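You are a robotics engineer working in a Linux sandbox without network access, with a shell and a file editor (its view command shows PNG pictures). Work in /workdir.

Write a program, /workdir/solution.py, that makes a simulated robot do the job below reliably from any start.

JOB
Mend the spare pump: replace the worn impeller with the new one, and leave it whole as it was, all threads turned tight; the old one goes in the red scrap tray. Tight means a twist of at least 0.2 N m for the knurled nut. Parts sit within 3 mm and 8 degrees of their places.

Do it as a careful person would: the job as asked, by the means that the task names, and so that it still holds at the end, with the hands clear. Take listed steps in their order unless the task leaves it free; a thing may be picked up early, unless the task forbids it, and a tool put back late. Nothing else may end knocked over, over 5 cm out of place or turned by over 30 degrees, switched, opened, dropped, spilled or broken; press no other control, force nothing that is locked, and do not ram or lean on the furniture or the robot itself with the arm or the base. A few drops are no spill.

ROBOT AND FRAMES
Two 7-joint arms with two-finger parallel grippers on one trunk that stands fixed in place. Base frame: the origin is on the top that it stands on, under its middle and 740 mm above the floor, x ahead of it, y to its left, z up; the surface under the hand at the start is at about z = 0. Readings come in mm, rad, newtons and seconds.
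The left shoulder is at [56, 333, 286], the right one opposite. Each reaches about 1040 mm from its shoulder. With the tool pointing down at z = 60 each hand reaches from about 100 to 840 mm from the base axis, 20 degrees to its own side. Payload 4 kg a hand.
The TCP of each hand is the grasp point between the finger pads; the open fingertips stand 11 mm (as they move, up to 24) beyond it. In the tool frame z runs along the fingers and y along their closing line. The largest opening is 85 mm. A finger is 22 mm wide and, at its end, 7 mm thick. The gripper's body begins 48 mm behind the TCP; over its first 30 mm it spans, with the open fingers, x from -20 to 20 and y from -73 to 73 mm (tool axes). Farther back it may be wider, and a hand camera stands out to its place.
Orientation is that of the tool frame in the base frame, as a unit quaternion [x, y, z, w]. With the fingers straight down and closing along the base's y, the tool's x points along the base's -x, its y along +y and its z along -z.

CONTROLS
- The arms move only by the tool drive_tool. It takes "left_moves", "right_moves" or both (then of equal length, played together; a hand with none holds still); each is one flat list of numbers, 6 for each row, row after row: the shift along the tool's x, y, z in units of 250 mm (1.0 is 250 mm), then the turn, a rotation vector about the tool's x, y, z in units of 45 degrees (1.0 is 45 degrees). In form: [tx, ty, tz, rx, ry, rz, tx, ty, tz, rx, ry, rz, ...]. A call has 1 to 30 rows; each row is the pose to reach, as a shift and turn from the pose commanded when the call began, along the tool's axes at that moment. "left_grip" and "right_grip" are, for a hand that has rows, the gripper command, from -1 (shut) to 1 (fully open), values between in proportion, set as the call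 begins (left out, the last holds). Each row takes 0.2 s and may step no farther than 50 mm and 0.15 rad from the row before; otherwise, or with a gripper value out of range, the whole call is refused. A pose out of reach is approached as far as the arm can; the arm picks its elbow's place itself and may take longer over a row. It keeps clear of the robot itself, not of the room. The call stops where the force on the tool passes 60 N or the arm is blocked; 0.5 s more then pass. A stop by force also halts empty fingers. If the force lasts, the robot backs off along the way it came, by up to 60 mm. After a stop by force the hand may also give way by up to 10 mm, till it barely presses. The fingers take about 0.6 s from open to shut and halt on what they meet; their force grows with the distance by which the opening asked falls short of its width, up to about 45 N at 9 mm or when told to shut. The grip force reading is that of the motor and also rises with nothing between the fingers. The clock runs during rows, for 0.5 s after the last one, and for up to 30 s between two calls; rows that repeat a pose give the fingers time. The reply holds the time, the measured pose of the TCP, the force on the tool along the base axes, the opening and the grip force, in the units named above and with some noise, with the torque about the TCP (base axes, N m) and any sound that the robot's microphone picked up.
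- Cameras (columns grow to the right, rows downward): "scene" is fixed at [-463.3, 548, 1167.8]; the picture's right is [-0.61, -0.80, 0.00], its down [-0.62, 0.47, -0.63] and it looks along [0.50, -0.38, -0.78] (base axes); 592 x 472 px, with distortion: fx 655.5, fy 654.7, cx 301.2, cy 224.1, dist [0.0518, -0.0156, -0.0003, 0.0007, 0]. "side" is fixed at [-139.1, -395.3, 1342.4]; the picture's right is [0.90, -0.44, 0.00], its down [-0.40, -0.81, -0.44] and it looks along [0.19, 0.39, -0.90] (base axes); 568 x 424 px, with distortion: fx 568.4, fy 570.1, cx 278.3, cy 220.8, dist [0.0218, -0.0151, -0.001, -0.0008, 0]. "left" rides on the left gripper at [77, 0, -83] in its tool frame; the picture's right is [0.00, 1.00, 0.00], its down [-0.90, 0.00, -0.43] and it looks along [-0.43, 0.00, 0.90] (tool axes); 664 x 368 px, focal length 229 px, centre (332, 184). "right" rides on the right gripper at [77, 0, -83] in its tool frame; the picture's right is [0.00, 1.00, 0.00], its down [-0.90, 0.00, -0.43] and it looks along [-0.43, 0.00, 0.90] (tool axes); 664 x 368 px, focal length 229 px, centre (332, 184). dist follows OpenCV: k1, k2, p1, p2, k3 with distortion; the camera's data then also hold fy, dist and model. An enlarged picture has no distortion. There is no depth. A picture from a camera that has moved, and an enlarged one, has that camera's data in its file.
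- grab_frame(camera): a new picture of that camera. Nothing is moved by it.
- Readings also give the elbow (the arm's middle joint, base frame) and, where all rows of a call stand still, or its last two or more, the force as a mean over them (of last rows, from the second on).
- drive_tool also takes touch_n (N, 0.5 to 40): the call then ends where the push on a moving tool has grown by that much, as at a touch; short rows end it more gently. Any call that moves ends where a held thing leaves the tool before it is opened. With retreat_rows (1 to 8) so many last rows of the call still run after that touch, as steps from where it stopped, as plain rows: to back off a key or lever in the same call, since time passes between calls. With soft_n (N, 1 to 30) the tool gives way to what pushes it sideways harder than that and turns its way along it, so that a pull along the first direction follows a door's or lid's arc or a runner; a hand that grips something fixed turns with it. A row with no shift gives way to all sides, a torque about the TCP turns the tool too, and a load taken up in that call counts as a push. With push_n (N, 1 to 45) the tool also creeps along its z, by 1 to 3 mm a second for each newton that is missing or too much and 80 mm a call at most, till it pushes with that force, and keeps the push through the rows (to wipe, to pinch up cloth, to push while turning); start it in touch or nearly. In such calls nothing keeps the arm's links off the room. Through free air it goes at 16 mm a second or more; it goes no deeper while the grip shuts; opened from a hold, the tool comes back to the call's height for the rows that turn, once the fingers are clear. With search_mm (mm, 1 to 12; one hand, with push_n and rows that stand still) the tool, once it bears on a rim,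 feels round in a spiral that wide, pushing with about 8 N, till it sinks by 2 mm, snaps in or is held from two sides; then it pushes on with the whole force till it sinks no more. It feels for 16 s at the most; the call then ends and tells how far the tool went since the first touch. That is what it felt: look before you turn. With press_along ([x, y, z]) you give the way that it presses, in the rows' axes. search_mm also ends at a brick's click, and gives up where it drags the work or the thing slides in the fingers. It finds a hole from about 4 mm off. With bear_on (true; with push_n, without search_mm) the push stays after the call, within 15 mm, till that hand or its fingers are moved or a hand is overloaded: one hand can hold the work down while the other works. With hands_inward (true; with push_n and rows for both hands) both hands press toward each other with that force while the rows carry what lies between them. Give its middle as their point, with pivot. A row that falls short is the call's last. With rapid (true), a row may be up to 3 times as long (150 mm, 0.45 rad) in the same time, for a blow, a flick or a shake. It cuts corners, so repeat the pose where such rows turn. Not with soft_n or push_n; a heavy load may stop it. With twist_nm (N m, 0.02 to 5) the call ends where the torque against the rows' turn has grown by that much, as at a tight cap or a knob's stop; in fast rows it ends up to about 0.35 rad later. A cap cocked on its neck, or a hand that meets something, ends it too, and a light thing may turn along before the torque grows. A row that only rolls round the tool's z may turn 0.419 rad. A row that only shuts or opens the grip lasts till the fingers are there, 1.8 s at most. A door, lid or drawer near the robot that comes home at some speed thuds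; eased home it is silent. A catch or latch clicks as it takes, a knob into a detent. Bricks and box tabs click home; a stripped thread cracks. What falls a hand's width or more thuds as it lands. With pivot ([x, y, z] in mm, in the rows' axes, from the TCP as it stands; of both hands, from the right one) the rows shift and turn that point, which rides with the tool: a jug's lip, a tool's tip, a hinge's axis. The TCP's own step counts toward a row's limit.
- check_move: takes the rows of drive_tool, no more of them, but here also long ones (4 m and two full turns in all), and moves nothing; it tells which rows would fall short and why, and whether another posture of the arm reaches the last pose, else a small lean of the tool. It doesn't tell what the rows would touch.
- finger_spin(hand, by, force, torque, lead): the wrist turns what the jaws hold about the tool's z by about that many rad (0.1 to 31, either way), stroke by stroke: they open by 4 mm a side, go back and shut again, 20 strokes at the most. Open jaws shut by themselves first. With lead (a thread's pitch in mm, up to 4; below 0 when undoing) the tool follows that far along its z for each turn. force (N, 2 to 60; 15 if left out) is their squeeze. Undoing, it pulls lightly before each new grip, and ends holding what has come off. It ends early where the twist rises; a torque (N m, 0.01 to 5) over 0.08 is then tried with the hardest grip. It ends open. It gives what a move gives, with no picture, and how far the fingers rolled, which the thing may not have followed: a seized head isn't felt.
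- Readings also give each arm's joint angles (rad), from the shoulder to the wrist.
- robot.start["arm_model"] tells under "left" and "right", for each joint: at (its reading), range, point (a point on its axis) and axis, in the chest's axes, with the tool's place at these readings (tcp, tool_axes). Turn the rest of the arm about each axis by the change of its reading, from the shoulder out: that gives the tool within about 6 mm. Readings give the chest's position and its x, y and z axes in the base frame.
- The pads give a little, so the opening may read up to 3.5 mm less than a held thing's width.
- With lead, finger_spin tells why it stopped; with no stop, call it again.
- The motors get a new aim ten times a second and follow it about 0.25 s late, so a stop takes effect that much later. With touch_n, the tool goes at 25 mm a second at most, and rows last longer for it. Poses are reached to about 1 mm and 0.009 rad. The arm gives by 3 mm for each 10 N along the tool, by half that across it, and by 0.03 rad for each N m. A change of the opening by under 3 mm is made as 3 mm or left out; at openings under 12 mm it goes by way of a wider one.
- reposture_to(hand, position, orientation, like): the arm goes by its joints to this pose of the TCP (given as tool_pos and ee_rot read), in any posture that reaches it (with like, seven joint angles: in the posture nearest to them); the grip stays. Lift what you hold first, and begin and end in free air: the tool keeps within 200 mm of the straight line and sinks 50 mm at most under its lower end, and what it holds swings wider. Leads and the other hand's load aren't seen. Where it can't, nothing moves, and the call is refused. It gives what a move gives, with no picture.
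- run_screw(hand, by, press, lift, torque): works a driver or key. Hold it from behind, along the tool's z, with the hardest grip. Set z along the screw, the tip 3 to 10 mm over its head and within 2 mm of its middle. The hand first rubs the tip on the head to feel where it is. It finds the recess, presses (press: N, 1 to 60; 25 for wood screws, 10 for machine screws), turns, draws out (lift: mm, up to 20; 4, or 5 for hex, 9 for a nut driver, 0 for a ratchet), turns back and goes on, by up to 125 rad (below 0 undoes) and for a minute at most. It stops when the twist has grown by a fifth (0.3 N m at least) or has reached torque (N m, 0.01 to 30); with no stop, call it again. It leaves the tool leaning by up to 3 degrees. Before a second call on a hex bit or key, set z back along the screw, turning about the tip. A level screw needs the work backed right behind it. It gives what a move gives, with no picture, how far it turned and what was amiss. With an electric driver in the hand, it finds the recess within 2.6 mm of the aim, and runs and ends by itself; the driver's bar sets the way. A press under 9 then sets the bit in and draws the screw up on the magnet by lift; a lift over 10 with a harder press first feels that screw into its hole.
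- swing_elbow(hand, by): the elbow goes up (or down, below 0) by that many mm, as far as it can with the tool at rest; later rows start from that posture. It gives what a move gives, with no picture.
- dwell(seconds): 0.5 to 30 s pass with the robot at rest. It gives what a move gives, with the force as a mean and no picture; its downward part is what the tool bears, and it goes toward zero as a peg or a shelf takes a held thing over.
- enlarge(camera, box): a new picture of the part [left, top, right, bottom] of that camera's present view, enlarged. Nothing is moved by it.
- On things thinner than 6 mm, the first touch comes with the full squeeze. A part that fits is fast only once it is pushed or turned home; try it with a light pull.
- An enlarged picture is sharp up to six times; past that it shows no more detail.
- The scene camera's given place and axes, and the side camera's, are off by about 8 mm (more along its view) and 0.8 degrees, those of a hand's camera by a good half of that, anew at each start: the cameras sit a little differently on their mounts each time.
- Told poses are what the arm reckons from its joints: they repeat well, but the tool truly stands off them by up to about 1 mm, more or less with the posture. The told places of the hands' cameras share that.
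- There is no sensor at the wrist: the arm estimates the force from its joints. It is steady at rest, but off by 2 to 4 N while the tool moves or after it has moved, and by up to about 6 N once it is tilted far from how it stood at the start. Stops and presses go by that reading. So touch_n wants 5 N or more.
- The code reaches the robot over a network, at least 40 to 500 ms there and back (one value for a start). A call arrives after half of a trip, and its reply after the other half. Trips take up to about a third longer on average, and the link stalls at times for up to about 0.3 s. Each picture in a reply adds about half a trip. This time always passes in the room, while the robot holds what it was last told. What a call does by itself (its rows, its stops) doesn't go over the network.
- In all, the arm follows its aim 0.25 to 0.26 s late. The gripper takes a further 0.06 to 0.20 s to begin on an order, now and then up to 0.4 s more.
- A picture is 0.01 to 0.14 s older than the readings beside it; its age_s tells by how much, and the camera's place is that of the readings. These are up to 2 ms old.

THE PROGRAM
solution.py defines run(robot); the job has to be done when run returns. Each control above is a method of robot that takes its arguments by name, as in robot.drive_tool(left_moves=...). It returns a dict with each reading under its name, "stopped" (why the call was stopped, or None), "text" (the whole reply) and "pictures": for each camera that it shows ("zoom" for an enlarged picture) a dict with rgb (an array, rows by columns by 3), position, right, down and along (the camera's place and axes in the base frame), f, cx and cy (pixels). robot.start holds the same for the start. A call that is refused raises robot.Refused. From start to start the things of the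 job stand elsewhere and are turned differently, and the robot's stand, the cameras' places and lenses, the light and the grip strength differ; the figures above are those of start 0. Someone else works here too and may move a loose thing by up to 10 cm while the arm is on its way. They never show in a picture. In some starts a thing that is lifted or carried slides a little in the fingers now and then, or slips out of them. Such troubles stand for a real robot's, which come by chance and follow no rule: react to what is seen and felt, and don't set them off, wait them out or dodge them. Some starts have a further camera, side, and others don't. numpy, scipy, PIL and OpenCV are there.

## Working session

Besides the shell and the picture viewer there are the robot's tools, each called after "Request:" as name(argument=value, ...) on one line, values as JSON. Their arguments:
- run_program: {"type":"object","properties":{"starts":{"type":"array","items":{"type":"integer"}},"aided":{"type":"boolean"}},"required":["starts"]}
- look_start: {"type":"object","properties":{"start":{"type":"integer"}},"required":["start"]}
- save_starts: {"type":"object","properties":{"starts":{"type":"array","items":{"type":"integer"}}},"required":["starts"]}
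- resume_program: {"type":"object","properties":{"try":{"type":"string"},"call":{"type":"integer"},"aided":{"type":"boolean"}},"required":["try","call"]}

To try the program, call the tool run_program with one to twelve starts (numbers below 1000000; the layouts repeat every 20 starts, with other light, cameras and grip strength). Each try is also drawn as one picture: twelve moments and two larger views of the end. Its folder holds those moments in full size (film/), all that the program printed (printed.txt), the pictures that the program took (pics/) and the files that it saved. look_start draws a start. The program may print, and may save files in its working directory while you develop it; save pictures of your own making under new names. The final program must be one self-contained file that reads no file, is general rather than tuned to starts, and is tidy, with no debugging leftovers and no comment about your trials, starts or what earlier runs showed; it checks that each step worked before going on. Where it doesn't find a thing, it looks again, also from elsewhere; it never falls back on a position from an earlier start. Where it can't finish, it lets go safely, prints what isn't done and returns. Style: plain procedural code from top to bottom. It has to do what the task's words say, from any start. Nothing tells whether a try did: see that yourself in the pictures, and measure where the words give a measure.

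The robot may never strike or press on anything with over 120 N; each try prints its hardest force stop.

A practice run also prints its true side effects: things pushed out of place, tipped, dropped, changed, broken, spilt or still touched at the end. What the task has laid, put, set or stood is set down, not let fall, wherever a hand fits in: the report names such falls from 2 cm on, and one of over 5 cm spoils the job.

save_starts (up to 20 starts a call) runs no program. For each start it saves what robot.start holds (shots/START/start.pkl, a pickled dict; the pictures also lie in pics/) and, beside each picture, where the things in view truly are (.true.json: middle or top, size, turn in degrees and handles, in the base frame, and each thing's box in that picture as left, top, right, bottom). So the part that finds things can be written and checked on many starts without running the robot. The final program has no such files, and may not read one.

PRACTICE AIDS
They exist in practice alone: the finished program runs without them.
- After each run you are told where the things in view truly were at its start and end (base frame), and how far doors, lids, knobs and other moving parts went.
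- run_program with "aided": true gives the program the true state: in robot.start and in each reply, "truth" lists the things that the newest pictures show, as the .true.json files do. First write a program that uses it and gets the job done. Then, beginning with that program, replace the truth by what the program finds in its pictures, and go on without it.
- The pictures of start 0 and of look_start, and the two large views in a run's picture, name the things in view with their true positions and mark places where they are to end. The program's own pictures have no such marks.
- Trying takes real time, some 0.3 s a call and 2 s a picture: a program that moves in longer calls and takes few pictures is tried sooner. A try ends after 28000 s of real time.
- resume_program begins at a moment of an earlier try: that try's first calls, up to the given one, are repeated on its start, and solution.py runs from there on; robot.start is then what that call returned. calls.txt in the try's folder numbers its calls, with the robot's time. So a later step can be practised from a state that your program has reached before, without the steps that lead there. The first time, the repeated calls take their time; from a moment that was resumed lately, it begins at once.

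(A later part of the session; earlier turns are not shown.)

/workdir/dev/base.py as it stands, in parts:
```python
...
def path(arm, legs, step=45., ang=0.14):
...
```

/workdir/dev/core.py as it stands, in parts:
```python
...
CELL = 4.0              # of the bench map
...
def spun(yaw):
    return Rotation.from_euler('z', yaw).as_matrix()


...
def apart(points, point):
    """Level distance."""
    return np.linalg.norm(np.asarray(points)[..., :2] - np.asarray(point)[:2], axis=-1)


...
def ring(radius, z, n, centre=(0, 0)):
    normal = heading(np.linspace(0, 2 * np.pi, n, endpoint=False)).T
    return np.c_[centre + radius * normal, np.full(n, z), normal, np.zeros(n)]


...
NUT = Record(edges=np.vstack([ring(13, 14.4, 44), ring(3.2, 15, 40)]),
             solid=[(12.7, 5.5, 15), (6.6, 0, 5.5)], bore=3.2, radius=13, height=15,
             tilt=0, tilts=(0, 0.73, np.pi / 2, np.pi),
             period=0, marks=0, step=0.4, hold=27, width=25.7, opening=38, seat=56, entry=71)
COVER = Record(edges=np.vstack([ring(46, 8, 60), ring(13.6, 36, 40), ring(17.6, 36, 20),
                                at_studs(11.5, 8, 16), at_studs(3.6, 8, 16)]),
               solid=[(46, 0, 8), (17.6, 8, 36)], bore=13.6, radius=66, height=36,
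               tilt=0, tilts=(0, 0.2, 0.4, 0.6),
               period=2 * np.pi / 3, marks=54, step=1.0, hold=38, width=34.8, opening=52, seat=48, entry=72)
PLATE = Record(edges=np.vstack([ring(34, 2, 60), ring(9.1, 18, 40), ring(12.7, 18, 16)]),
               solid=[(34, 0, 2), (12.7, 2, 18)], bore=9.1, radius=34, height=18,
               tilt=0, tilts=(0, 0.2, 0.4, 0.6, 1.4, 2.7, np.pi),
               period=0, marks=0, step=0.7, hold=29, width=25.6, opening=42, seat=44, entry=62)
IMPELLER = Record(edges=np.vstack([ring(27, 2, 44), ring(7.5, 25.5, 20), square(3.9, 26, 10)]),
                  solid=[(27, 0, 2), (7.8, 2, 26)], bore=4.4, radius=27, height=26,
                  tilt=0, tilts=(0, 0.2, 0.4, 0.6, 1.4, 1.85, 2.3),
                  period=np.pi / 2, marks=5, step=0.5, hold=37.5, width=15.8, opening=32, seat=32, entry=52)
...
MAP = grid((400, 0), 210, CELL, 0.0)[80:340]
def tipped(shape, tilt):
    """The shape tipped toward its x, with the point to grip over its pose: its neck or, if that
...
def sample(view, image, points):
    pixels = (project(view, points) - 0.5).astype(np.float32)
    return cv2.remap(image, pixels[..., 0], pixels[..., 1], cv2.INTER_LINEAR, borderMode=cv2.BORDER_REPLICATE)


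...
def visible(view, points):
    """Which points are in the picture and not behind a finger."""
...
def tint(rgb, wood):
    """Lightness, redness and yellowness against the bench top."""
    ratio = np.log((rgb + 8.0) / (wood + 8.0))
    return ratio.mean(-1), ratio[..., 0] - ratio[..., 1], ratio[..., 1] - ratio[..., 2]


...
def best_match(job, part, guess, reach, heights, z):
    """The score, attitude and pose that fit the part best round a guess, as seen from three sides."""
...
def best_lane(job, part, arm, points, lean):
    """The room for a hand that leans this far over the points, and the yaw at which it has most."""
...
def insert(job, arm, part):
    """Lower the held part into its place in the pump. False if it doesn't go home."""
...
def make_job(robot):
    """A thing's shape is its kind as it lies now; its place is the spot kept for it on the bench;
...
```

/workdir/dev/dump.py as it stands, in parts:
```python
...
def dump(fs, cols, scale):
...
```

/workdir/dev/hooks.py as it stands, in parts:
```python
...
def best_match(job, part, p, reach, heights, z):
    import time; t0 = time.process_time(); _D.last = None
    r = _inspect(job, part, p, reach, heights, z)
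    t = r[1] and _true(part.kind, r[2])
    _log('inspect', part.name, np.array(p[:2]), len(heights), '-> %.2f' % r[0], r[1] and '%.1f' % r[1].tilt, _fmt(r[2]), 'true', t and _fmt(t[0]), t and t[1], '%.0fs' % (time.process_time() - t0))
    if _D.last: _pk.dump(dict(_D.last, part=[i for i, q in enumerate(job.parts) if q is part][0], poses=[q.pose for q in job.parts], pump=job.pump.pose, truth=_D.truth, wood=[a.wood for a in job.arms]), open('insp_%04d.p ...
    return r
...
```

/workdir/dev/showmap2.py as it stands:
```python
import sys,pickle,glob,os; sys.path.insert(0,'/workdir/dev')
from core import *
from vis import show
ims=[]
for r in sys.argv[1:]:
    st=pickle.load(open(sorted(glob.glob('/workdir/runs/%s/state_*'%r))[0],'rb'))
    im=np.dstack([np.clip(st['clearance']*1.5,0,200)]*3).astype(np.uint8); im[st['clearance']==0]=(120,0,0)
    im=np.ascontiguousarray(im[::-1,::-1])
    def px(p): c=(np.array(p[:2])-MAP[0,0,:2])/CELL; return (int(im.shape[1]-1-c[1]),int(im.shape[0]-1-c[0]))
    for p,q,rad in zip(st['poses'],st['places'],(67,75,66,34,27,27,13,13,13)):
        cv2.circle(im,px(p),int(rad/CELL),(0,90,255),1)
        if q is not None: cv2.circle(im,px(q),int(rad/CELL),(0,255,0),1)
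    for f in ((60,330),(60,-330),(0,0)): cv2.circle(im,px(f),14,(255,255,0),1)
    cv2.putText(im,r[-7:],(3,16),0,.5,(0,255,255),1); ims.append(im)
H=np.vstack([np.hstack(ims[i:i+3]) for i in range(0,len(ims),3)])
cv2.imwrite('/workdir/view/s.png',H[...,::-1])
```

View /workdir/runs/028_start80/film.png

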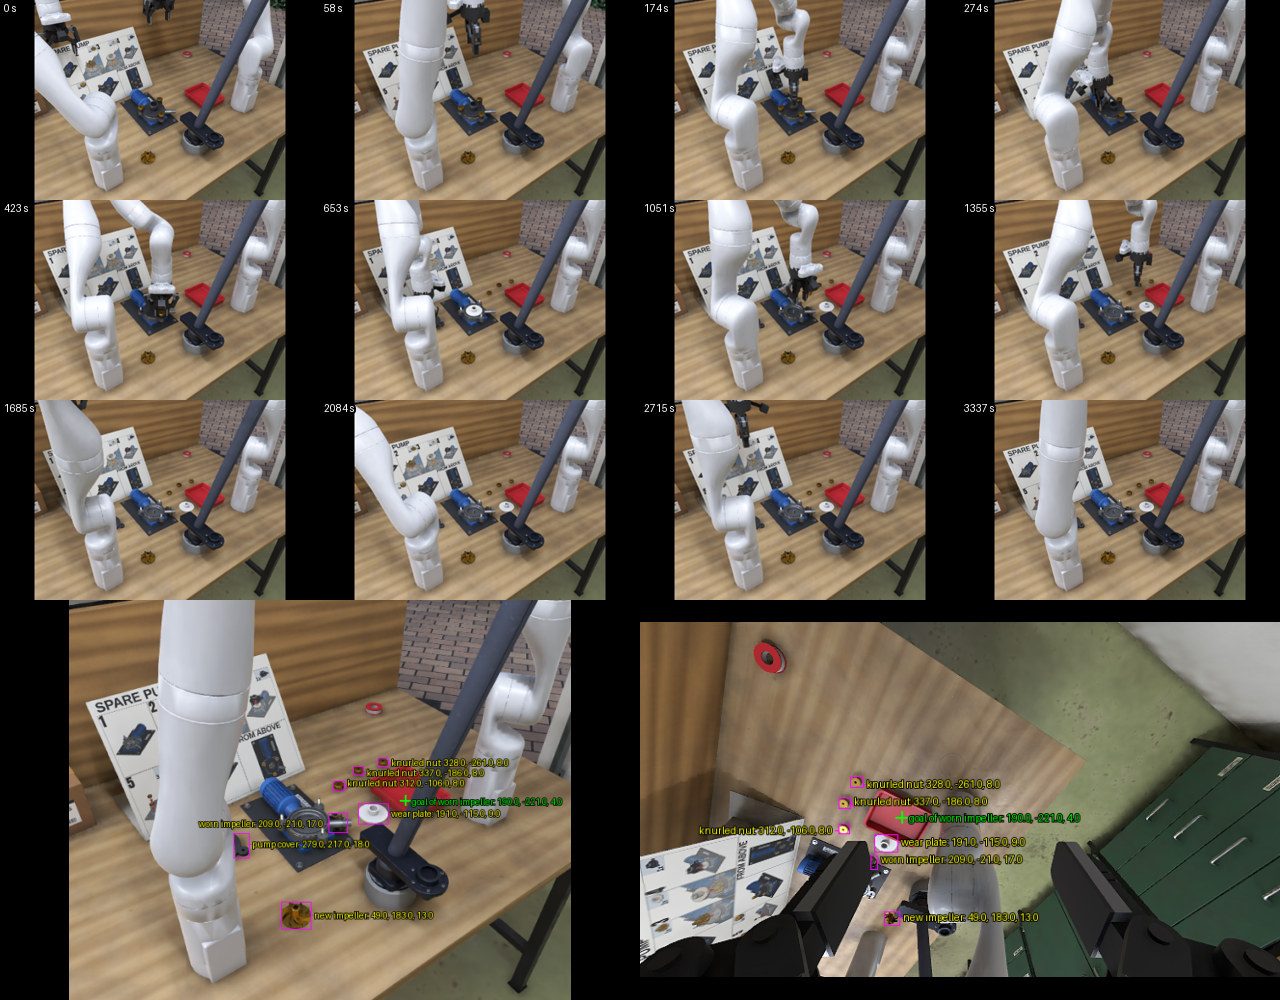

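```bash
cd /workdir; dev/L 028_start83 355 412 170 'repos\|check' | head -70; python3 dev/showmap2.py 028_start87 028_start81 028_start89
```

```text
 357 854.4 inspect wear plate [ 287.8 -125.6] 3 -> 0.81 3.1 [287.8 -126.1 0.0 0.0] true [286.0 -126.0 0.0 -26.0] 180 11s
 366 891.0 inspect wear plate [211.2 50.2] 18 -> 0.62 2.7 [210.2 55.6 24.0 34.7] true [286.0 -126.0 0.0 -26.0] 180 135s
 372 946.2 inspect wear plate [210.2 55.6] 5 -> 0.49 2.7 [211.5 56.1 28.0 -21.5] true [286.0 -126.0 0.0 -26.0] 180 12s
 372 946.2 > turn_up wear plate
 372 946.2 > free_place wear plate 
 377 973.9 < free_place [332.0 568.0 0.0 0.0]
 377 973.9 > grip left wear plate -0.2 
 383 983.6 . l - {'left_grip': 0.99} -> [ 287.6 -128.1 138.1] y90.7 F [ 0.8 0.1 -0.4] T0.02 w84.8 
 384 983.6 fit plate/3.1 guess [287.8 -126.1 0.0 0.0] -> [287.6 -126.2 0.0 0.0] score 0.86 err [1.6 -0.2 0.0 0.0] tilt 180
 385 988.9 . l drive [ 22.5 0.2 110.7 0.0] {'touch_n': 10} -> [ 287.6 -128.0 24.9] y90.7 F [0.8 1.4 0.7] T0.03 w84.8 
 386 988.9 fit plate/3.1 guess [287.6 -126.2 0.0 0.0] -> [287.9 -125.3 -0.0 0.0] score 0.81 err [1.9 0.7 -0.0 0.0] tilt 180
 387 989.8 . l drive [-1.1 -0.3 0.1 0.0] {'touch_n': 10} -> [ 287.4 -126.8 25.1] y90.7 F [1.2 1.5 0.3] T0.03 w84.8 
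 388 991.3 . l - {'left_grip': -1.0} -> [ 288.2 -126.7 25.6] y90.7 F [1.0 1.3 0.9] T0.05 w67.6 
 388 991.3 < grip True
 389 992.4 . l drive [ -22.4 0.0 -110.7 0.0] -> [ 287.5 -126.5 138.8] y90.6 F [-1.2 -0.5 -0.1] T0.03 w67.6 
 394 1002.9 . l drive [ 3.0 -0.0 23.3 0.0] {'touch_n': 20} -> [332.3 571.1 115.1] y-90.1 F [-0.2 -1.1 -0.2] T-0.08 w67.6 
 395 1006.4 . l drive [14.3 0.0 70.6 -0.0] {'touch_n': 12} -> [331.9 571.1 42.6] y-90.1 F [ 0.6 0.3 -1.4] T-0.08 w67.6 
 396 1009.4 . l drive [ 5.6 -0.0 27.4 -0.0] {'touch_n': 7} -> [332.1 570.8 25.3] y-90.1 F [-0.3 -0.2 -0.2] T-0.09 w67.6 STOP12 touch
 397 1010.4 . l - {'left_grip': 0.99} -> [332.0 570.8 25.3] y-90.1 F [-0.6 -0.2 -0.9] T-0.08 w84.4 
 398 1012.8 . l drive [ -0.1 0.1 -45.0 -0.0] {'touch_n': 15} -> [332.1 579.5 69.1] y-90.1 F [-0.2 0.0 -1.1] T-0.05 w84.4 
 399 1013.7 . l drive [-13.6 0.0 -67.2 -0.0] -> [332.2 579.9 138.7] y-90.1 F [ 0.6 0.7 -0.3] T-0.12 w84.4 
 400 1014.7 . l drive [ 0.0 0.0 0.0 -0.0] -> [332.7 580.0 138.2] y-89.8 F [-0.4 0.3 0.7] T-0.03 w84.4 
 400 1014.7 > grip left wear plate -0.65 
 403 1018.7 . l - {'left_grip': 0.99} -> [327.4 569.5 137.4] y-22.4 F [ 0.3 -0.3 -0.5] T-0.17 w84.4 
 404 1018.7 fit plate/3.1 guess [332.0 568.0 0.0 0.0] -> [332.7 569.8 0.0 -0.0] score 0.79 err [-0.3 -0.2 0.0 0.0] tilt 180
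 405 1019.6 . l drive [-0.3 2.3 -0.5 0.0] {'touch_n': 10} -> [328.6 572.3 138.5] y-22.4 F [ 0.0 -0.3 0.1] T-0.11 w84.4 
 406 1024.6 . l drive [66.6 0.0 87.5 0.0] {'touch_n': 10} -> [328.2 571.4 28.3] y-22.4 F [ 0.7 0.4 -0.1] T-0.05 w84.4 
 407 1024.6 fit plate/3.1 guess [332.7 569.8 0.0 -0.0] -> [334.4 569.1 0.0 -0.0] score 0.84 err [1.4 -0.9 0.0 0.0] tilt 180
 408 1025.5 . l drive [-1.3 0.3 1.3 0.0] {'touch_n': 10} -> [329.7 571.8 28.8] y-22.4 F [ 1.3 0.4 -0.3] T-0.21 w84.4 
 409 1026.3 . l drive [ 0.0 -0.7 1.0 0.0] {'touch_n': 10} -> [330.0 570.8 27.7] y-22.4 F [ 1.2 1.1 -0.4] T-0.23 w84.4 
 410 1028.0 . l - {'left_grip': -1.0} -> [330.0 571.0 27.9] y-22.4 F [ 1.2 1.0 -0.2] T-0.15 w67.6 
 410 1028.0 < grip True
 411 1029.1 . l drive [-66.6 0.0 -87.5 0.0] -> [330.2 570.5 137.6] y-22.4 F [ 0.2 0.7 -0.2] T-0.08 w67.6 
 411 1029.1 ! turn_up Refused('it found no way there; nothing moved')
 411 1029.1 ! recover Refused('it found no way there; nothing moved')
 411 1029.1 ! take_off Refused('it found no way there; nothing moved')
 411 1029.1 > free_place wear plate 
 411 1029.1 < free_place [212.0 -88.0 0.0 0.0]
 411 1029.1 > set_down left [212.0 -88.0 0.0 0.0]
```

View /workdir/view/s.png

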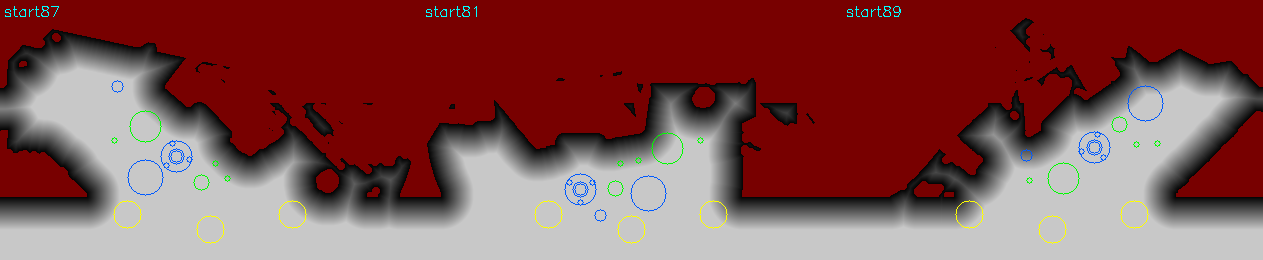

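```bash
cd /workdir; grep -n "REFUSED" runs/028_start*/log.txt | cut -c1-260 | head -20; dev/L 028_start83 400 411 200 | grep repos; cat > dev/t_lane.py <<'E'
import sys,pickle,glob; sys.path.insert(0,'/workdir/dev')
import core
from core import *
def load(path):
    st=pickle.load(open(path,'rb'))
    def mk(robot,name):
        a=Record(**[x for x in st['arms'] if x['name']==name][0]); a.load=None; return a
    core.make_arm=mk
    job=make_job(None); job.bare,job.clearance,job.checked=st['bare'],st['clearance'],st['checked']
    for t,p,q in zip(job.things,st['poses'],st['places']): t.pose,t.place=p,q
    return job
if __name__=='__main__':
    ims=[]
    for r in sys.argv[1:]:
        job=load(sorted(glob.glob('/workdir/runs/%s/state_*'%r))[-1])
        im=np.dstack([np.clip(job.clearance*1.5,0,200)]*3).astype(np.uint8); im[job.clearance==0]=(120,0,0)
        for k,arm in enumerate(job.arms):
            l=best_lane(job,job.nuts[0],arm,MAP,1.28)[0]
            print(r,arm.name,l.max().round(),(l>55).sum(), arm.pump is not None)
            im[...,k+1][l>55]=255; im[...,0][l>55]=0
        im=np.ascontiguousarray(im[::-1,::-1])
        def px(p): c=(np.array(p[:2])-MAP[0,0,:2])/CELL; return (int(im.shape[1]-1-c[1]),int(im.shape[0]-1-c[0]))
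        for t in job.things:
            cv2.circle(im,px(t.pose),int(t.shape.radius/CELL),(255,90,255),1)
        ims.append(im)
    cv2.imwrite('/workdir/view/s.png',np.hstack(ims)[...,::-1])
E
python3 dev/t_lane.py 028_start87 028_start81 028_start85
```

```text
runs/028_start80/log.txt:472: 414 1303.1     REFUSED reposture_to it found no way there; nothing moved {'hand': 'left', 'position': [92.43590446804774, -238.708455158819, 345.0]}
runs/028_start80/log.txt:474: 417 1325.2     REFUSED reposture_to it found no way there; nothing moved {'hand': 'left', 'position': [45.06103247789822, -166.04586487388463, 345.0]}
runs/028_start80/log.txt:476: 420 1330.8     REFUSED reposture_to it found no way there; nothing moved {'hand': 'left', 'position': [47.70465271087396, -216.09739864264316, 345.0]}
runs/028_start80/log.txt:699: 746 2785.1     REFUSED reposture_to it found no way there; nothing moved {'hand': 'left', 'position': [92.43590446804774, -238.708455158819, 345.0]}
runs/028_start80/log.txt:701: 749 2805.0     REFUSED reposture_to it found no way there; nothing moved {'hand': 'left', 'position': [45.06103247789822, -166.04586487388463, 345.0]}
runs/028_start80/log.txt:703: 752 2810.5     REFUSED reposture_to it found no way there; nothing moved {'hand': 'left', 'position': [47.70465271087396, -216.09739864264316, 345.0]}
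runs/028_start80/log.txt:705: 752 2810.5     REFUSED reposture_to it found no way there; nothing moved {'hand': 'left', 'position': [130.71298711100815, -268.9346037196598, 138.0000003501099]}
runs/028_start80/log.txt:762: 836 3170.2     REFUSED reposture_to it found no way there; nothing moved {'hand': 'left', 'position': [84.39178819718285, -285.6211096677433, 345.0]}
runs/028_start80/log.txt:763: 836 3170.2     REFUSED reposture_to it found no way there; nothing moved {'hand': 'left', 'position': [120.47993484480563, -283.12844289036855, 345.0]}
runs/028_start80/log.txt:764: 836 3170.2     REFUSED reposture_to it found no way there; nothing moved {'hand': 'left', 'position': [48.21955402082805, -285.99150245156125, 345.0]}
runs/028_start80/log.txt:765: 836 3170.2     REFUSED reposture_to it found no way there; nothing moved {'hand': 'left', 'position': [118.34759333386114, -283.3350376035486, 345.0]}
runs/028_start80/log.txt:766: 836 3170.2     REFUSED reposture_to it found no way there; nothing moved {'hand': 'left', 'position': [50.36155657563533, -286.02874154405754, 345.0]}
runs/028_start81/log.txt:55:  35  102.6    REFUSED reposture_to it found no way there; nothing moved {'hand': 'right', 'position': [106.32810541396834, 200.45915719513175, 125.0]}
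runs/028_start81/log.txt:532: 476 1237.7     REFUSED reposture_to it found no way there; nothing moved {'hand': 'right', 'position': [110.47364695175091, 188.47611428139192, 138.00000905055145]}
runs/028_start81/log.txt:534: 478 1244.7     REFUSED reposture_to it found no way there; nothing moved {'hand': 'right', 'position': [119.23910209859241, 237.82499022208663, 138.00000905055145]}
runs/028_start81/log.txt:555: 512 1427.8     REFUSED reposture_to it found no way there; nothing moved {'hand': 'right', 'position': [37.23955750461586, 250.27787948468767, 345.0]}
runs/028_start81/log.txt:556: 512 1427.8     REFUSED reposture_to it found no way there; nothing moved {'hand': 'right', 'position': [-2.9387608232112967, 173.40178918772295, 345.0]}
runs/028_start81/log.txt:557: 512 1427.8     REFUSED reposture_to it found no way there; nothing moved {'hand': 'right', 'position': [83.31585122312374, 176.7849840446175, 345.0]}
runs/028_start81/log.txt:558: 512 1427.8     REFUSED reposture_to it found no way there; nothing moved {'hand': 'right', 'position': [-5.113689333243997, 223.47587876025136, 345.0]}
runs/028_start81/log.txt:559: 512 1427.8     REFUSED reposture_to it found no way there; nothing moved {'hand': 'right', 'position': [81.56198483611044, 226.875589084264, 345.0]}
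 401 1017.9 . l repos -> [327.3 569.6 137.5] y-22.3 F [ 0.3 -0.2 -0.3] T-0.19 w84.4 
 411 1029.1 REFUSED reposture_to it found no way there; nothing moved {'hand': 'left', 'position': [332.0, 568.0, 138.00000000000006]}
028_start87 left 252.0 24129 True
028_start87 right 252.0 7067 True
028_start81 left 433.0 16487 True
028_start81 right 252.0 8664 True
028_start85 left 266.0 10797 True
028_start85 right 252.0 6779 True
```

View /workdir/view/s.png

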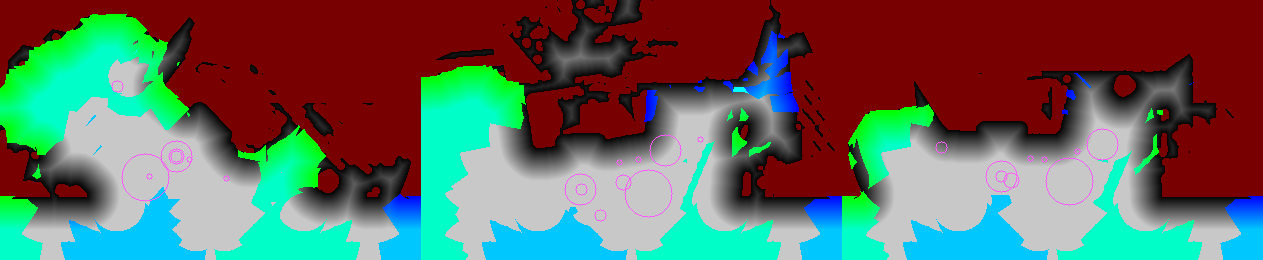

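```bash
cd /workdir; dev/L 028_start89 296 345 170 'repos\|check' | head -50; dev/L 028_start85 322 400 170 'repos\|check' | head -40
```

```text
 296 610.1 . r - {'right_grip': -1.0} -> [ 324.7 -169.5 86.3] y-135.0 F [ 0.9 -0.1 -2.1] T0.28 w34.8 
 296 610.1 < grip True
 296 610.1 > set_down right [204.0 -44.0 0.0 0.0]
 297 611.2 . r drive [ 0.0 0.0 -52.0 0.0] -> [ 324.7 -169.5 138.4] y-135.0 F [ 0.5 2.2 -1.4] T0.15 w34.8 
 298 612.6 . r drive [ 1.3 -100.2 0.0 0.0] -> [254.8 -96.8 138.2] y-134.8 F [ 1.0 -2.1 -1.7] T0.15 w34.8 
 299 614.0 . r - {'right_grip': 0.22} -> [255.1 -96.8 138.3] y-134.8 F [ 1.1 -2.0 -0.8] T0.15 w52.1 
 299 614.0 DROP pump cover [255.2 -97.5 138.0 0.0] 100.0
 300 615.2 . r - {'right_grip': -1.0} -> [255.1 -96.8 138.2] y-134.8 F [ 1.2 -1.9 -1.0] T0.14 w0.0 
 300 615.2 ! set_down Lost('the pump cover slipped out of the fingers')
 300 615.2 > recover pump cover
 301 616.6 . r - {'right_grip': 0.22} -> [255.1 -96.8 138.2] y-134.8 F [ 1.1 -1.9 -0.9] T0.15 w51.6 
 301 616.6 > locate pump cover
 310 638.9 inspect pump cover [255.1 -96.8] 1 -> 0.48 0.4 [254.4 -91.0 0.0 176.9] true [263.8 -96.7 -21.0 39.0] 43 10s
 316 673.9 inspect pump cover [254.4 -91.0] 3 -> 0.53 0.6 [254.8 -92.2 2.0 160.7] true [263.8 -96.7 -21.0 39.0] 43 7s
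 325 706.7 inspect pump cover [ 324.1 -169.5] 18 -> 0.59 0.0 [325.2 -168.6 40.0 45.2] true [263.8 -96.7 -21.0 39.0] 43 76s
 331 762.3 inspect pump cover [ 325.2 -168.6] 5 -> 0.53 0.0 [325.2 -168.9 40.0 45.2] true [263.8 -96.7 -21.0 39.0] 43 9s
 341 800.4 inspect pump cover [394.9 -98.9] 1 -> 0.20 0.6 [418.3 -74.0 0.0 155.7] true [263.8 -96.7 -21.0 39.0] 43 10s
 322 784.2 . r drive [ 1.0 0.4 -0.2 0.0] {'touch_n': 10} -> [210.8 199.3 73.2] y-105.9 F [ 0.1 -0.4 -0.1] T0.17 w42.1 
 323 786.1 . r - {'right_grip': -1.0} -> [210.7 199.3 73.2] y-105.9 F [ 0.1 -0.5 0.4] T0.17 w24.7 
 323 786.1 < grip True
 323 786.1 > set_down right [208.0 64.0 0.0 0.0]
 324 787.4 . r drive [ 0.0 0.0 -65.0 0.0] -> [210.9 199.2 138.2] y-105.9 F [-1.0 0.6 -1.5] T0.15 w24.7 
 325 788.4 . r drive [-23.3 5.3 0.0 0.0] -> [209.6 176.2 138.5] y-105.9 F [ 1.5 -0.7 -0.1] T0.10 w24.7 
 326 789.6 . r - {'right_grip': -0.01} -> [209.5 176.2 138.0] y-105.9 F [ 0.6 -0.5 -0.6] T0.13 w41.6 
 326 789.6 DROP wear plate [209.2 175.4 138.0 0.0] 25.0
 327 791.5 . r - {'right_grip': -1.0} -> [209.5 176.2 138.0] y-105.9 F [ 0.5 -0.5 -0.7] T0.14 w0.0 
 327 791.5 ! set_down Lost('the wear plate slipped out of the fingers')
 327 791.5 > recover wear plate
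 328 793.1 . r - {'right_grip': -0.01} -> [209.5 176.2 138.0] y-105.9 F [ 0.6 -0.7 -0.6] T0.14 w42.4 
 328 793.1 > locate wear plate
 337 817.6 inspect wear plate [209.5 176.2] 1 -> 0.45 1.4 [314.1 169.9 0.0 -87.2] true [195.0 164.0 41.0 7.0] 15 18s
 343 854.4 inspect wear plate [314.1 169.9] 3 -> 0.36 1.4 [303.6 159.5 0.0 -87.7] true [195.0 164.0 41.0 7.0] 15 10s
 352 889.9 inspect wear plate [209.5 200.2] 18 -> 0.81 0.2 [195.6 162.5 44.0 -91.7] true [195.0 164.0 41.0 7.0] 15 136s
 358 947.8 inspect wear plate [195.6 162.5] 5 -> 0.65 0.2 [195.6 162.5 44.0 -95.1] true [195.0 164.0 41.0 7.0] 15 16s
 358 947.8 > turn_up wear plate
 358 947.8 > free_place wear plate 
 360 972.0 < free_place [204.0 64.0 0.0 0.0]
 360 972.0 > grip right wear plate -0.2 
 360 972.0 ! grip Barred('the right hand has no way to the wear plate')
 360 972.0 ! turn_up Trouble('the wear plate lies tipped where no hand can turn it up')
 360 972.0 ! recover Trouble('the wear plate lies tipped where no hand can turn it up')
 360 972.0 ! take_off Trouble('the wear plate lies tipped where no hand can turn it up')
 361 973.7 . r - {'right_grip': (0.01)} -> [203.8 63.9 345.1] y-110.0 F [ 0.9 0.6 -1.5] T-0.01 w42.9 
```

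View /workdir/runs/028_start89/film.png

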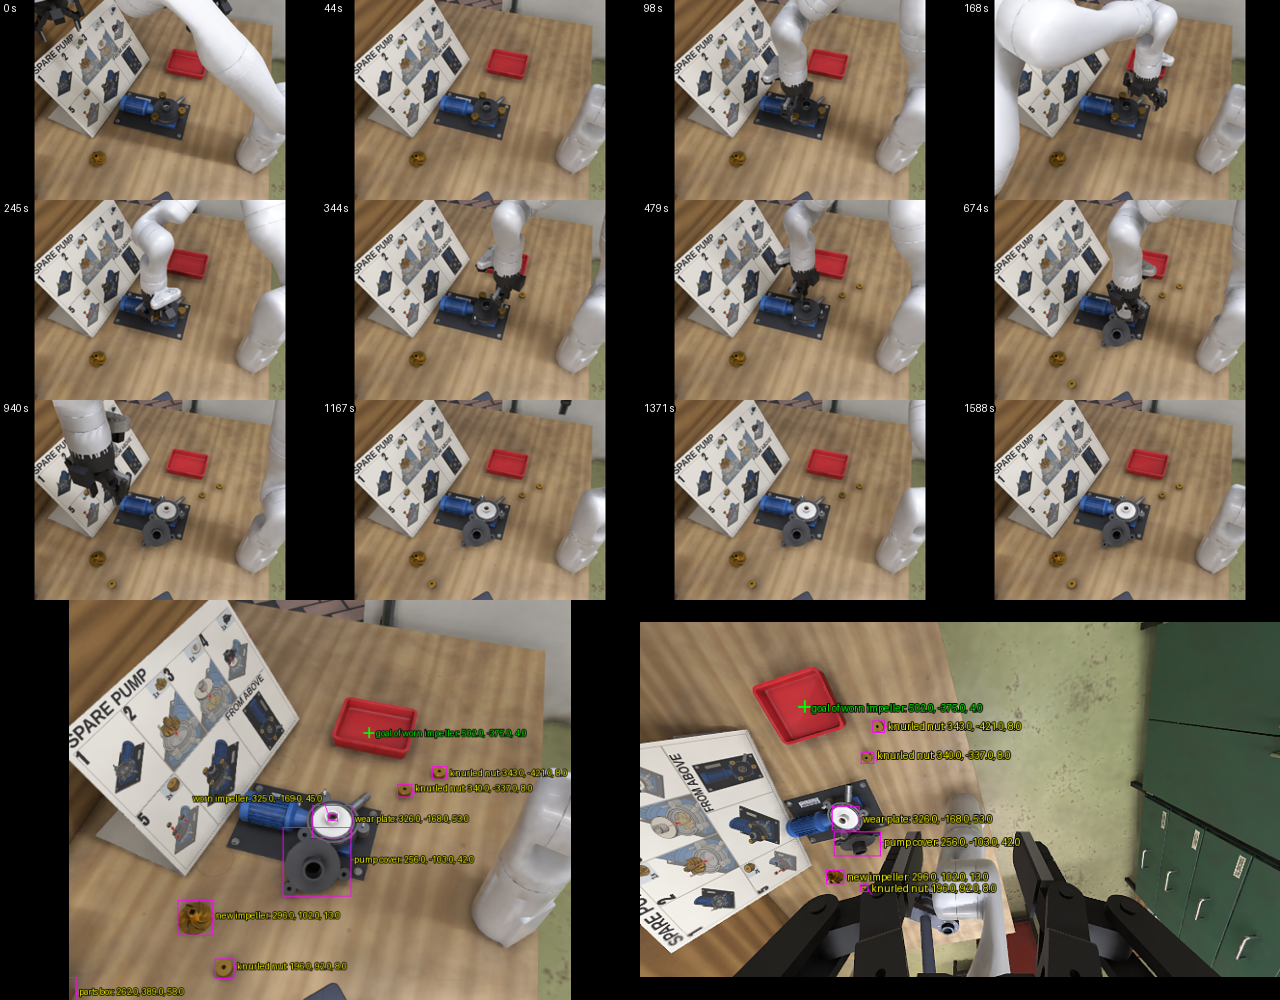

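```bash
cd /workdir; cat dev/t_best.py; ls runs/*/insp_*.pkl | wc -l; ls runs/*/insp_*.pkl | cut -d/ -f2 | uniq -c | awk '{printf "%s:%s ", $2,$1}'; df -h /workdir | tail -1
```

```text
from t_insp import *
from multiprocessing import Pool
def one(f):
    d,vs=load(f); wood=[w for w in d['wood'] if w is not None][0]
    job=Record(parts=[Record(shape=s,kind=s,pose=p,brass=i>2) for i,(s,p) in enumerate(zip([COVER,PLATE,IMPELLER,IMPELLER,NUT,NUT,NUT],d['poses']))])
    core.views_round=lambda *a:(Record(wood=wood),vs)
    r=core.best_match(job,job.parts[d['part']],d['guess'],d['reach'],d['heights'],0)
    return '%s %d %.2f %s %s'%(f[-22:-4],len(d['heights']),r[0],r[1] and round(r[1].tilt,1),r[2] if r[2] is None else r[2][:3].round())
if __name__=='__main__':
    print('\n'.join(Pool(2).map(one,sys.argv[1:])))
615
021_start53:1 022_start62:2 022_start63:2 022_start64:2 022_start66:2 022_start67:2 022_start69:2 022_start70:2 022_start71:2 023_start63:12 024_start63:14 025_start62:25 025_start66:12 025_start67:16 025_start71:30 026_start47:10 026_start50:4 026_start54:23 026_start62:4 027_start60:16 027_start61:27 027_start65:34 027_start68:32 027_start72:24 027_start73:16 027_start74:20 027_start75:8 027_start76:33 027_start77:35 028_start80:61 028_start81:35 028_start82:36 028_start83:8 028_start84:29 028_start85:4 028_start87:6 028_start89:24 /dev/vda        252G  6.4G   75G   8% /
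```

```bash
cd /workdir/dev; cat t_insp.py | head -30; cat > t_col.py <<'E'
from t_insp import *
import glob,pickle
from multiprocessing import Pool
NAMES=['pump cover','wear plate','worn impeller','new impeller','knurled nut','knurled nut','knurled nut']
def colour(view, wood, shape, pose):
    r,lo,hi=shape.solid[0]
    pts=(ring(0.7*r,(lo+hi)/2,24)[:,:3]@shape.turn.T+shape.origin)@spun(pose[3]).T+pose[:3]
    rgb=sample(view,cv2.blur(view.rgb,(3,3)),pts[None])[0][visible(view,pts)]
    return np.c_[tint(rgb.astype(float),wood)]
def one(f):
    try:
        d,vs=load(f); wood=[w for w in d['wood'] if w is not None][0]
        job=Record(parts=[Record(shape=s,kind=s,pose=p,brass=i>2) for i,(s,p) in enumerate(zip([COVER,PLATE,IMPELLER,IMPELLER,NUT,NUT,NUT],d['poses']))])
        core.views_round=lambda *a:(Record(wood=wood),vs)
        r=core.best_match(job,job.parts[d['part']],d['guess'],d['reach'],d['heights'],0)
        if r[1] is None: return None
        ts=[t for t in d['truth'] if NAMES[d['part']] in t['name'] and 'centre' in t]
        dist=min([apart(r[2],np.array(t['centre'])) for t in ts]+[999])
        c=np.vstack([colour(v,wood,r[1],r[2]) for v in vs])
        return dict(f=f,part=d['part'],score=r[0],tilt=r[1].tilt,pose=r[2],dist=dist,col=np.median(c,0),pump=d.get('pump'),reach=d['reach'])
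    except Exception as e: return None
if __name__=='__main__':
    fs=[f for f in sorted(glob.glob('/workdir/runs/02[5-8]*/insp_*.pkl')) if pickle.load(open(f,'rb'))['reach']==10]
    print(len(fs),flush=True)
    R=[r for r in Pool(2).map(one,fs,1) if r]
    pickle.dump(R,open('col.pkl','wb')); print(len(R))
E
time timeout 570 python3 t_col.py
```

```text
from replay import *
def load(f):
    d=pickle.load(open(f,'rb')); vs=[]
    for w in d['views']:
        v=Record(**w); v.tone=cv2.GaussianBlur(np.sqrt(v.rgb.astype(np.float32)+6),(0,0),0.9); vs.append(v)
    return d,vs
def crop(v,shape,pose,text,half=45):
    k=4; c=project(v,pose[:3]+[0,0,shape.height/2]); r=int(max(half,shape.radius*1.7/pixel_size(v,pose)))
    M=np.array([[150/r,0,150-c[0]*150/r],[0,150/r,150-c[1]*150/r]])
    w=Record(**vars(v)); w.rgb=cv2.warpAffine(v.rgb,M,(300,300),flags=cv2.INTER_CUBIC); w.f=v.f*150/r; w.centre=(v.centre-.5)*150/r+M[:,2]+.5
    return overlay(w,shape,[pose],text)
if __name__=='__main__':
    if os.path.exists('/workdir/view/s.png'): os.remove('/workdir/view/s.png')
    rows=[]
    for f in sys.argv[1:]:
        d,vs=load(f); base=[COVER,PLATE,IMPELLER,IMPELLER,NUT,NUT,NUT][d['part']]; row=[]
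        for sh in attitudes(base):
            m,step=search(vs,[sh],d['guess'],d['reach'],heights=d['heights'],count=3)
            t=min([t for t in d['truth'] if ['cover','plate','impeller','impeller','nut','nut','nut'][d['part']] in t['name']],key=lambda t:apart(t['centre'],d['guess']))
            p=min([p for _,p in m[:3]],key=lambda p:apart(p,t['centre'])>15)
            ps=[refine(v,sh,p,step) for v in vs]; sc=[agreement(v,sh,q) for v,q in zip(vs,ps)]
            print('%.1f'%sh.tilt,np.round(sc,2).tolist(),'spread %.1f'%np.std(ps,axis=0)[:2].max(),'common',np.round([agreement(v,sh,np.mean(ps,0)) for v in vs],2).tolist(),np.mean(ps,0),t['centre'],t['tilt'])
            row.append(crop(vs[0],sh,ps[0],'%.1f %.2f'%(sh.tilt,np.mean(sc)),20))
        rows.append(np.hstack(row))
    cv2.imwrite('/workdir/view/s.png',np.vstack(rows)[...,::-1])
231
real	9m30.011s
user	0m0.746s
sys	0m0.605s
```

```bash
cd /workdir/dev; pkill -f t_col.py; cat > t_col.py <<'E'
from t_insp import *
import glob,pickle,re
NAMES=['pump cover','wear plate','worn impeller','new impeller','knurled nut','knurled nut','knurled nut']
KINDS=[COVER,PLATE,IMPELLER,IMPELLER,NUT,NUT,NUT]
def colour(view, wood, shape, pose):
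    r,lo,hi=shape.solid[0]
    pts=(ring(0.7*r,(lo+hi)/2,24)[:,:3]@shape.turn.T+shape.origin)@spun(pose[3]).T+pose[:3]
    rgb=sample(view,cv2.blur(view.rgb,(3,3)),pts[None])[0][visible(view,pts)]
    return np.c_[tint(rgb.astype(float),wood)]
def records(pat='02[5-8]*'):
    for log in sorted(glob.glob('/workdir/runs/%s/log.txt'%pat)):
        for line in open(log):
            m=re.match(r'\s*(\d+)\s+\S+\s+inspect .*\] (\d+) -> (\S+) (\S+) \[(.*?)\]',line)
            if not m or m[4]=='None': continue
            f=log.replace('log.txt','insp_%04d.pkl'%int(m[1]))
            if not os.path.exists(f): continue
            pose=np.array(m[5].split(),float); pose[3]=np.radians(pose[3])
            yield f,float(m[3]),float(m[4]),pose
if __name__=='__main__':
    R=[]
    for f,score,tilt,pose in records():
        d,vs=load(f); wood=[w for w in d['wood'] if w is not None][0]; kind=KINDS[d['part']]
        sh=tipped(kind,min(kind.tilts,key=lambda t:abs(t-tilt)))
        ts=[t for t in d['truth'] if NAMES[d['part']] in t['name'] and 'centre' in t]
        dist=min([apart(pose,np.array(t['centre'])) for t in ts]+[999])
        c=np.vstack([colour(v,wood,sh,pose) for v in vs])
        if len(c): R.append(dict(f=f,part=d['part'],score=score,tilt=tilt,pose=pose,dist=dist,col=np.median(c,0),pump=d.get('pump'),reach=d['reach']))
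    pickle.dump(R,open('col.pkl','wb')); print(len(R))
    im=np.full((700,1600,3),255,np.uint8)
    for r in R:
        k=min(r['part'],4); ok=r['dist']<20
        if r['score']<0.3: continue
        for row,y in enumerate((r['col'][1],r['col'][0]/4)):
            c=(int(160+320*k+r['col'][2]*130),int(175+350*row-y*200))
            cv2.circle(im,c,int(2+ (r['score']-0.3)*14),(0,160,0) if ok else (0,0,255),1)
    for k in range(5):
        for row in range(2):
            cv2.line(im,(160+320*k,350*row),(160+320*k,350*row+350),(200,200,200)); cv2.line(im,(320*k,175+350*row),(320*k+315,175+350*row),(200,200,200))
        cv2.putText(im,NAMES[k],(320*k+5,15),0,.5,(0,0,0))
    cv2.imwrite('/workdir/view/s.png',im)
    for k in range(5):
        c=np.array([r['col'] for r in R if min(r['part'],4)==k and r['dist']<20 and r['score']>0.4])
        if len(c): print(NAMES[k],len(c),np.percentile(c,[0,50,100],axis=0).round(2).T.tolist())
E
time timeout 570 python3 t_col.py
```

```text
572
pump cover 9 [[-1.07, -0.72, -0.46], [-0.21, -0.18, -0.15], [-0.32, -0.29, -0.25]]
wear plate 23 [[0.25, 0.41, 0.53], [-0.2, -0.15, -0.12], [-0.27, -0.23, -0.17]]
worn impeller 20 [[-1.02, -0.87, -0.57], [-0.02, -0.0, 0.07], [-0.1, -0.07, 0.01]]
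new impeller 8 [[-0.79, -0.38, -0.02], [0.04, 0.11, 0.2], [0.49, 0.6, 0.83]]
knurled nut 103 [[-1.22, -0.37, 0.3], [-0.11, 0.07, 0.23], [-0.18, 0.53, 0.78]]
real	0m5.602s
user	0m4.486s
sys	0m0.918s
```

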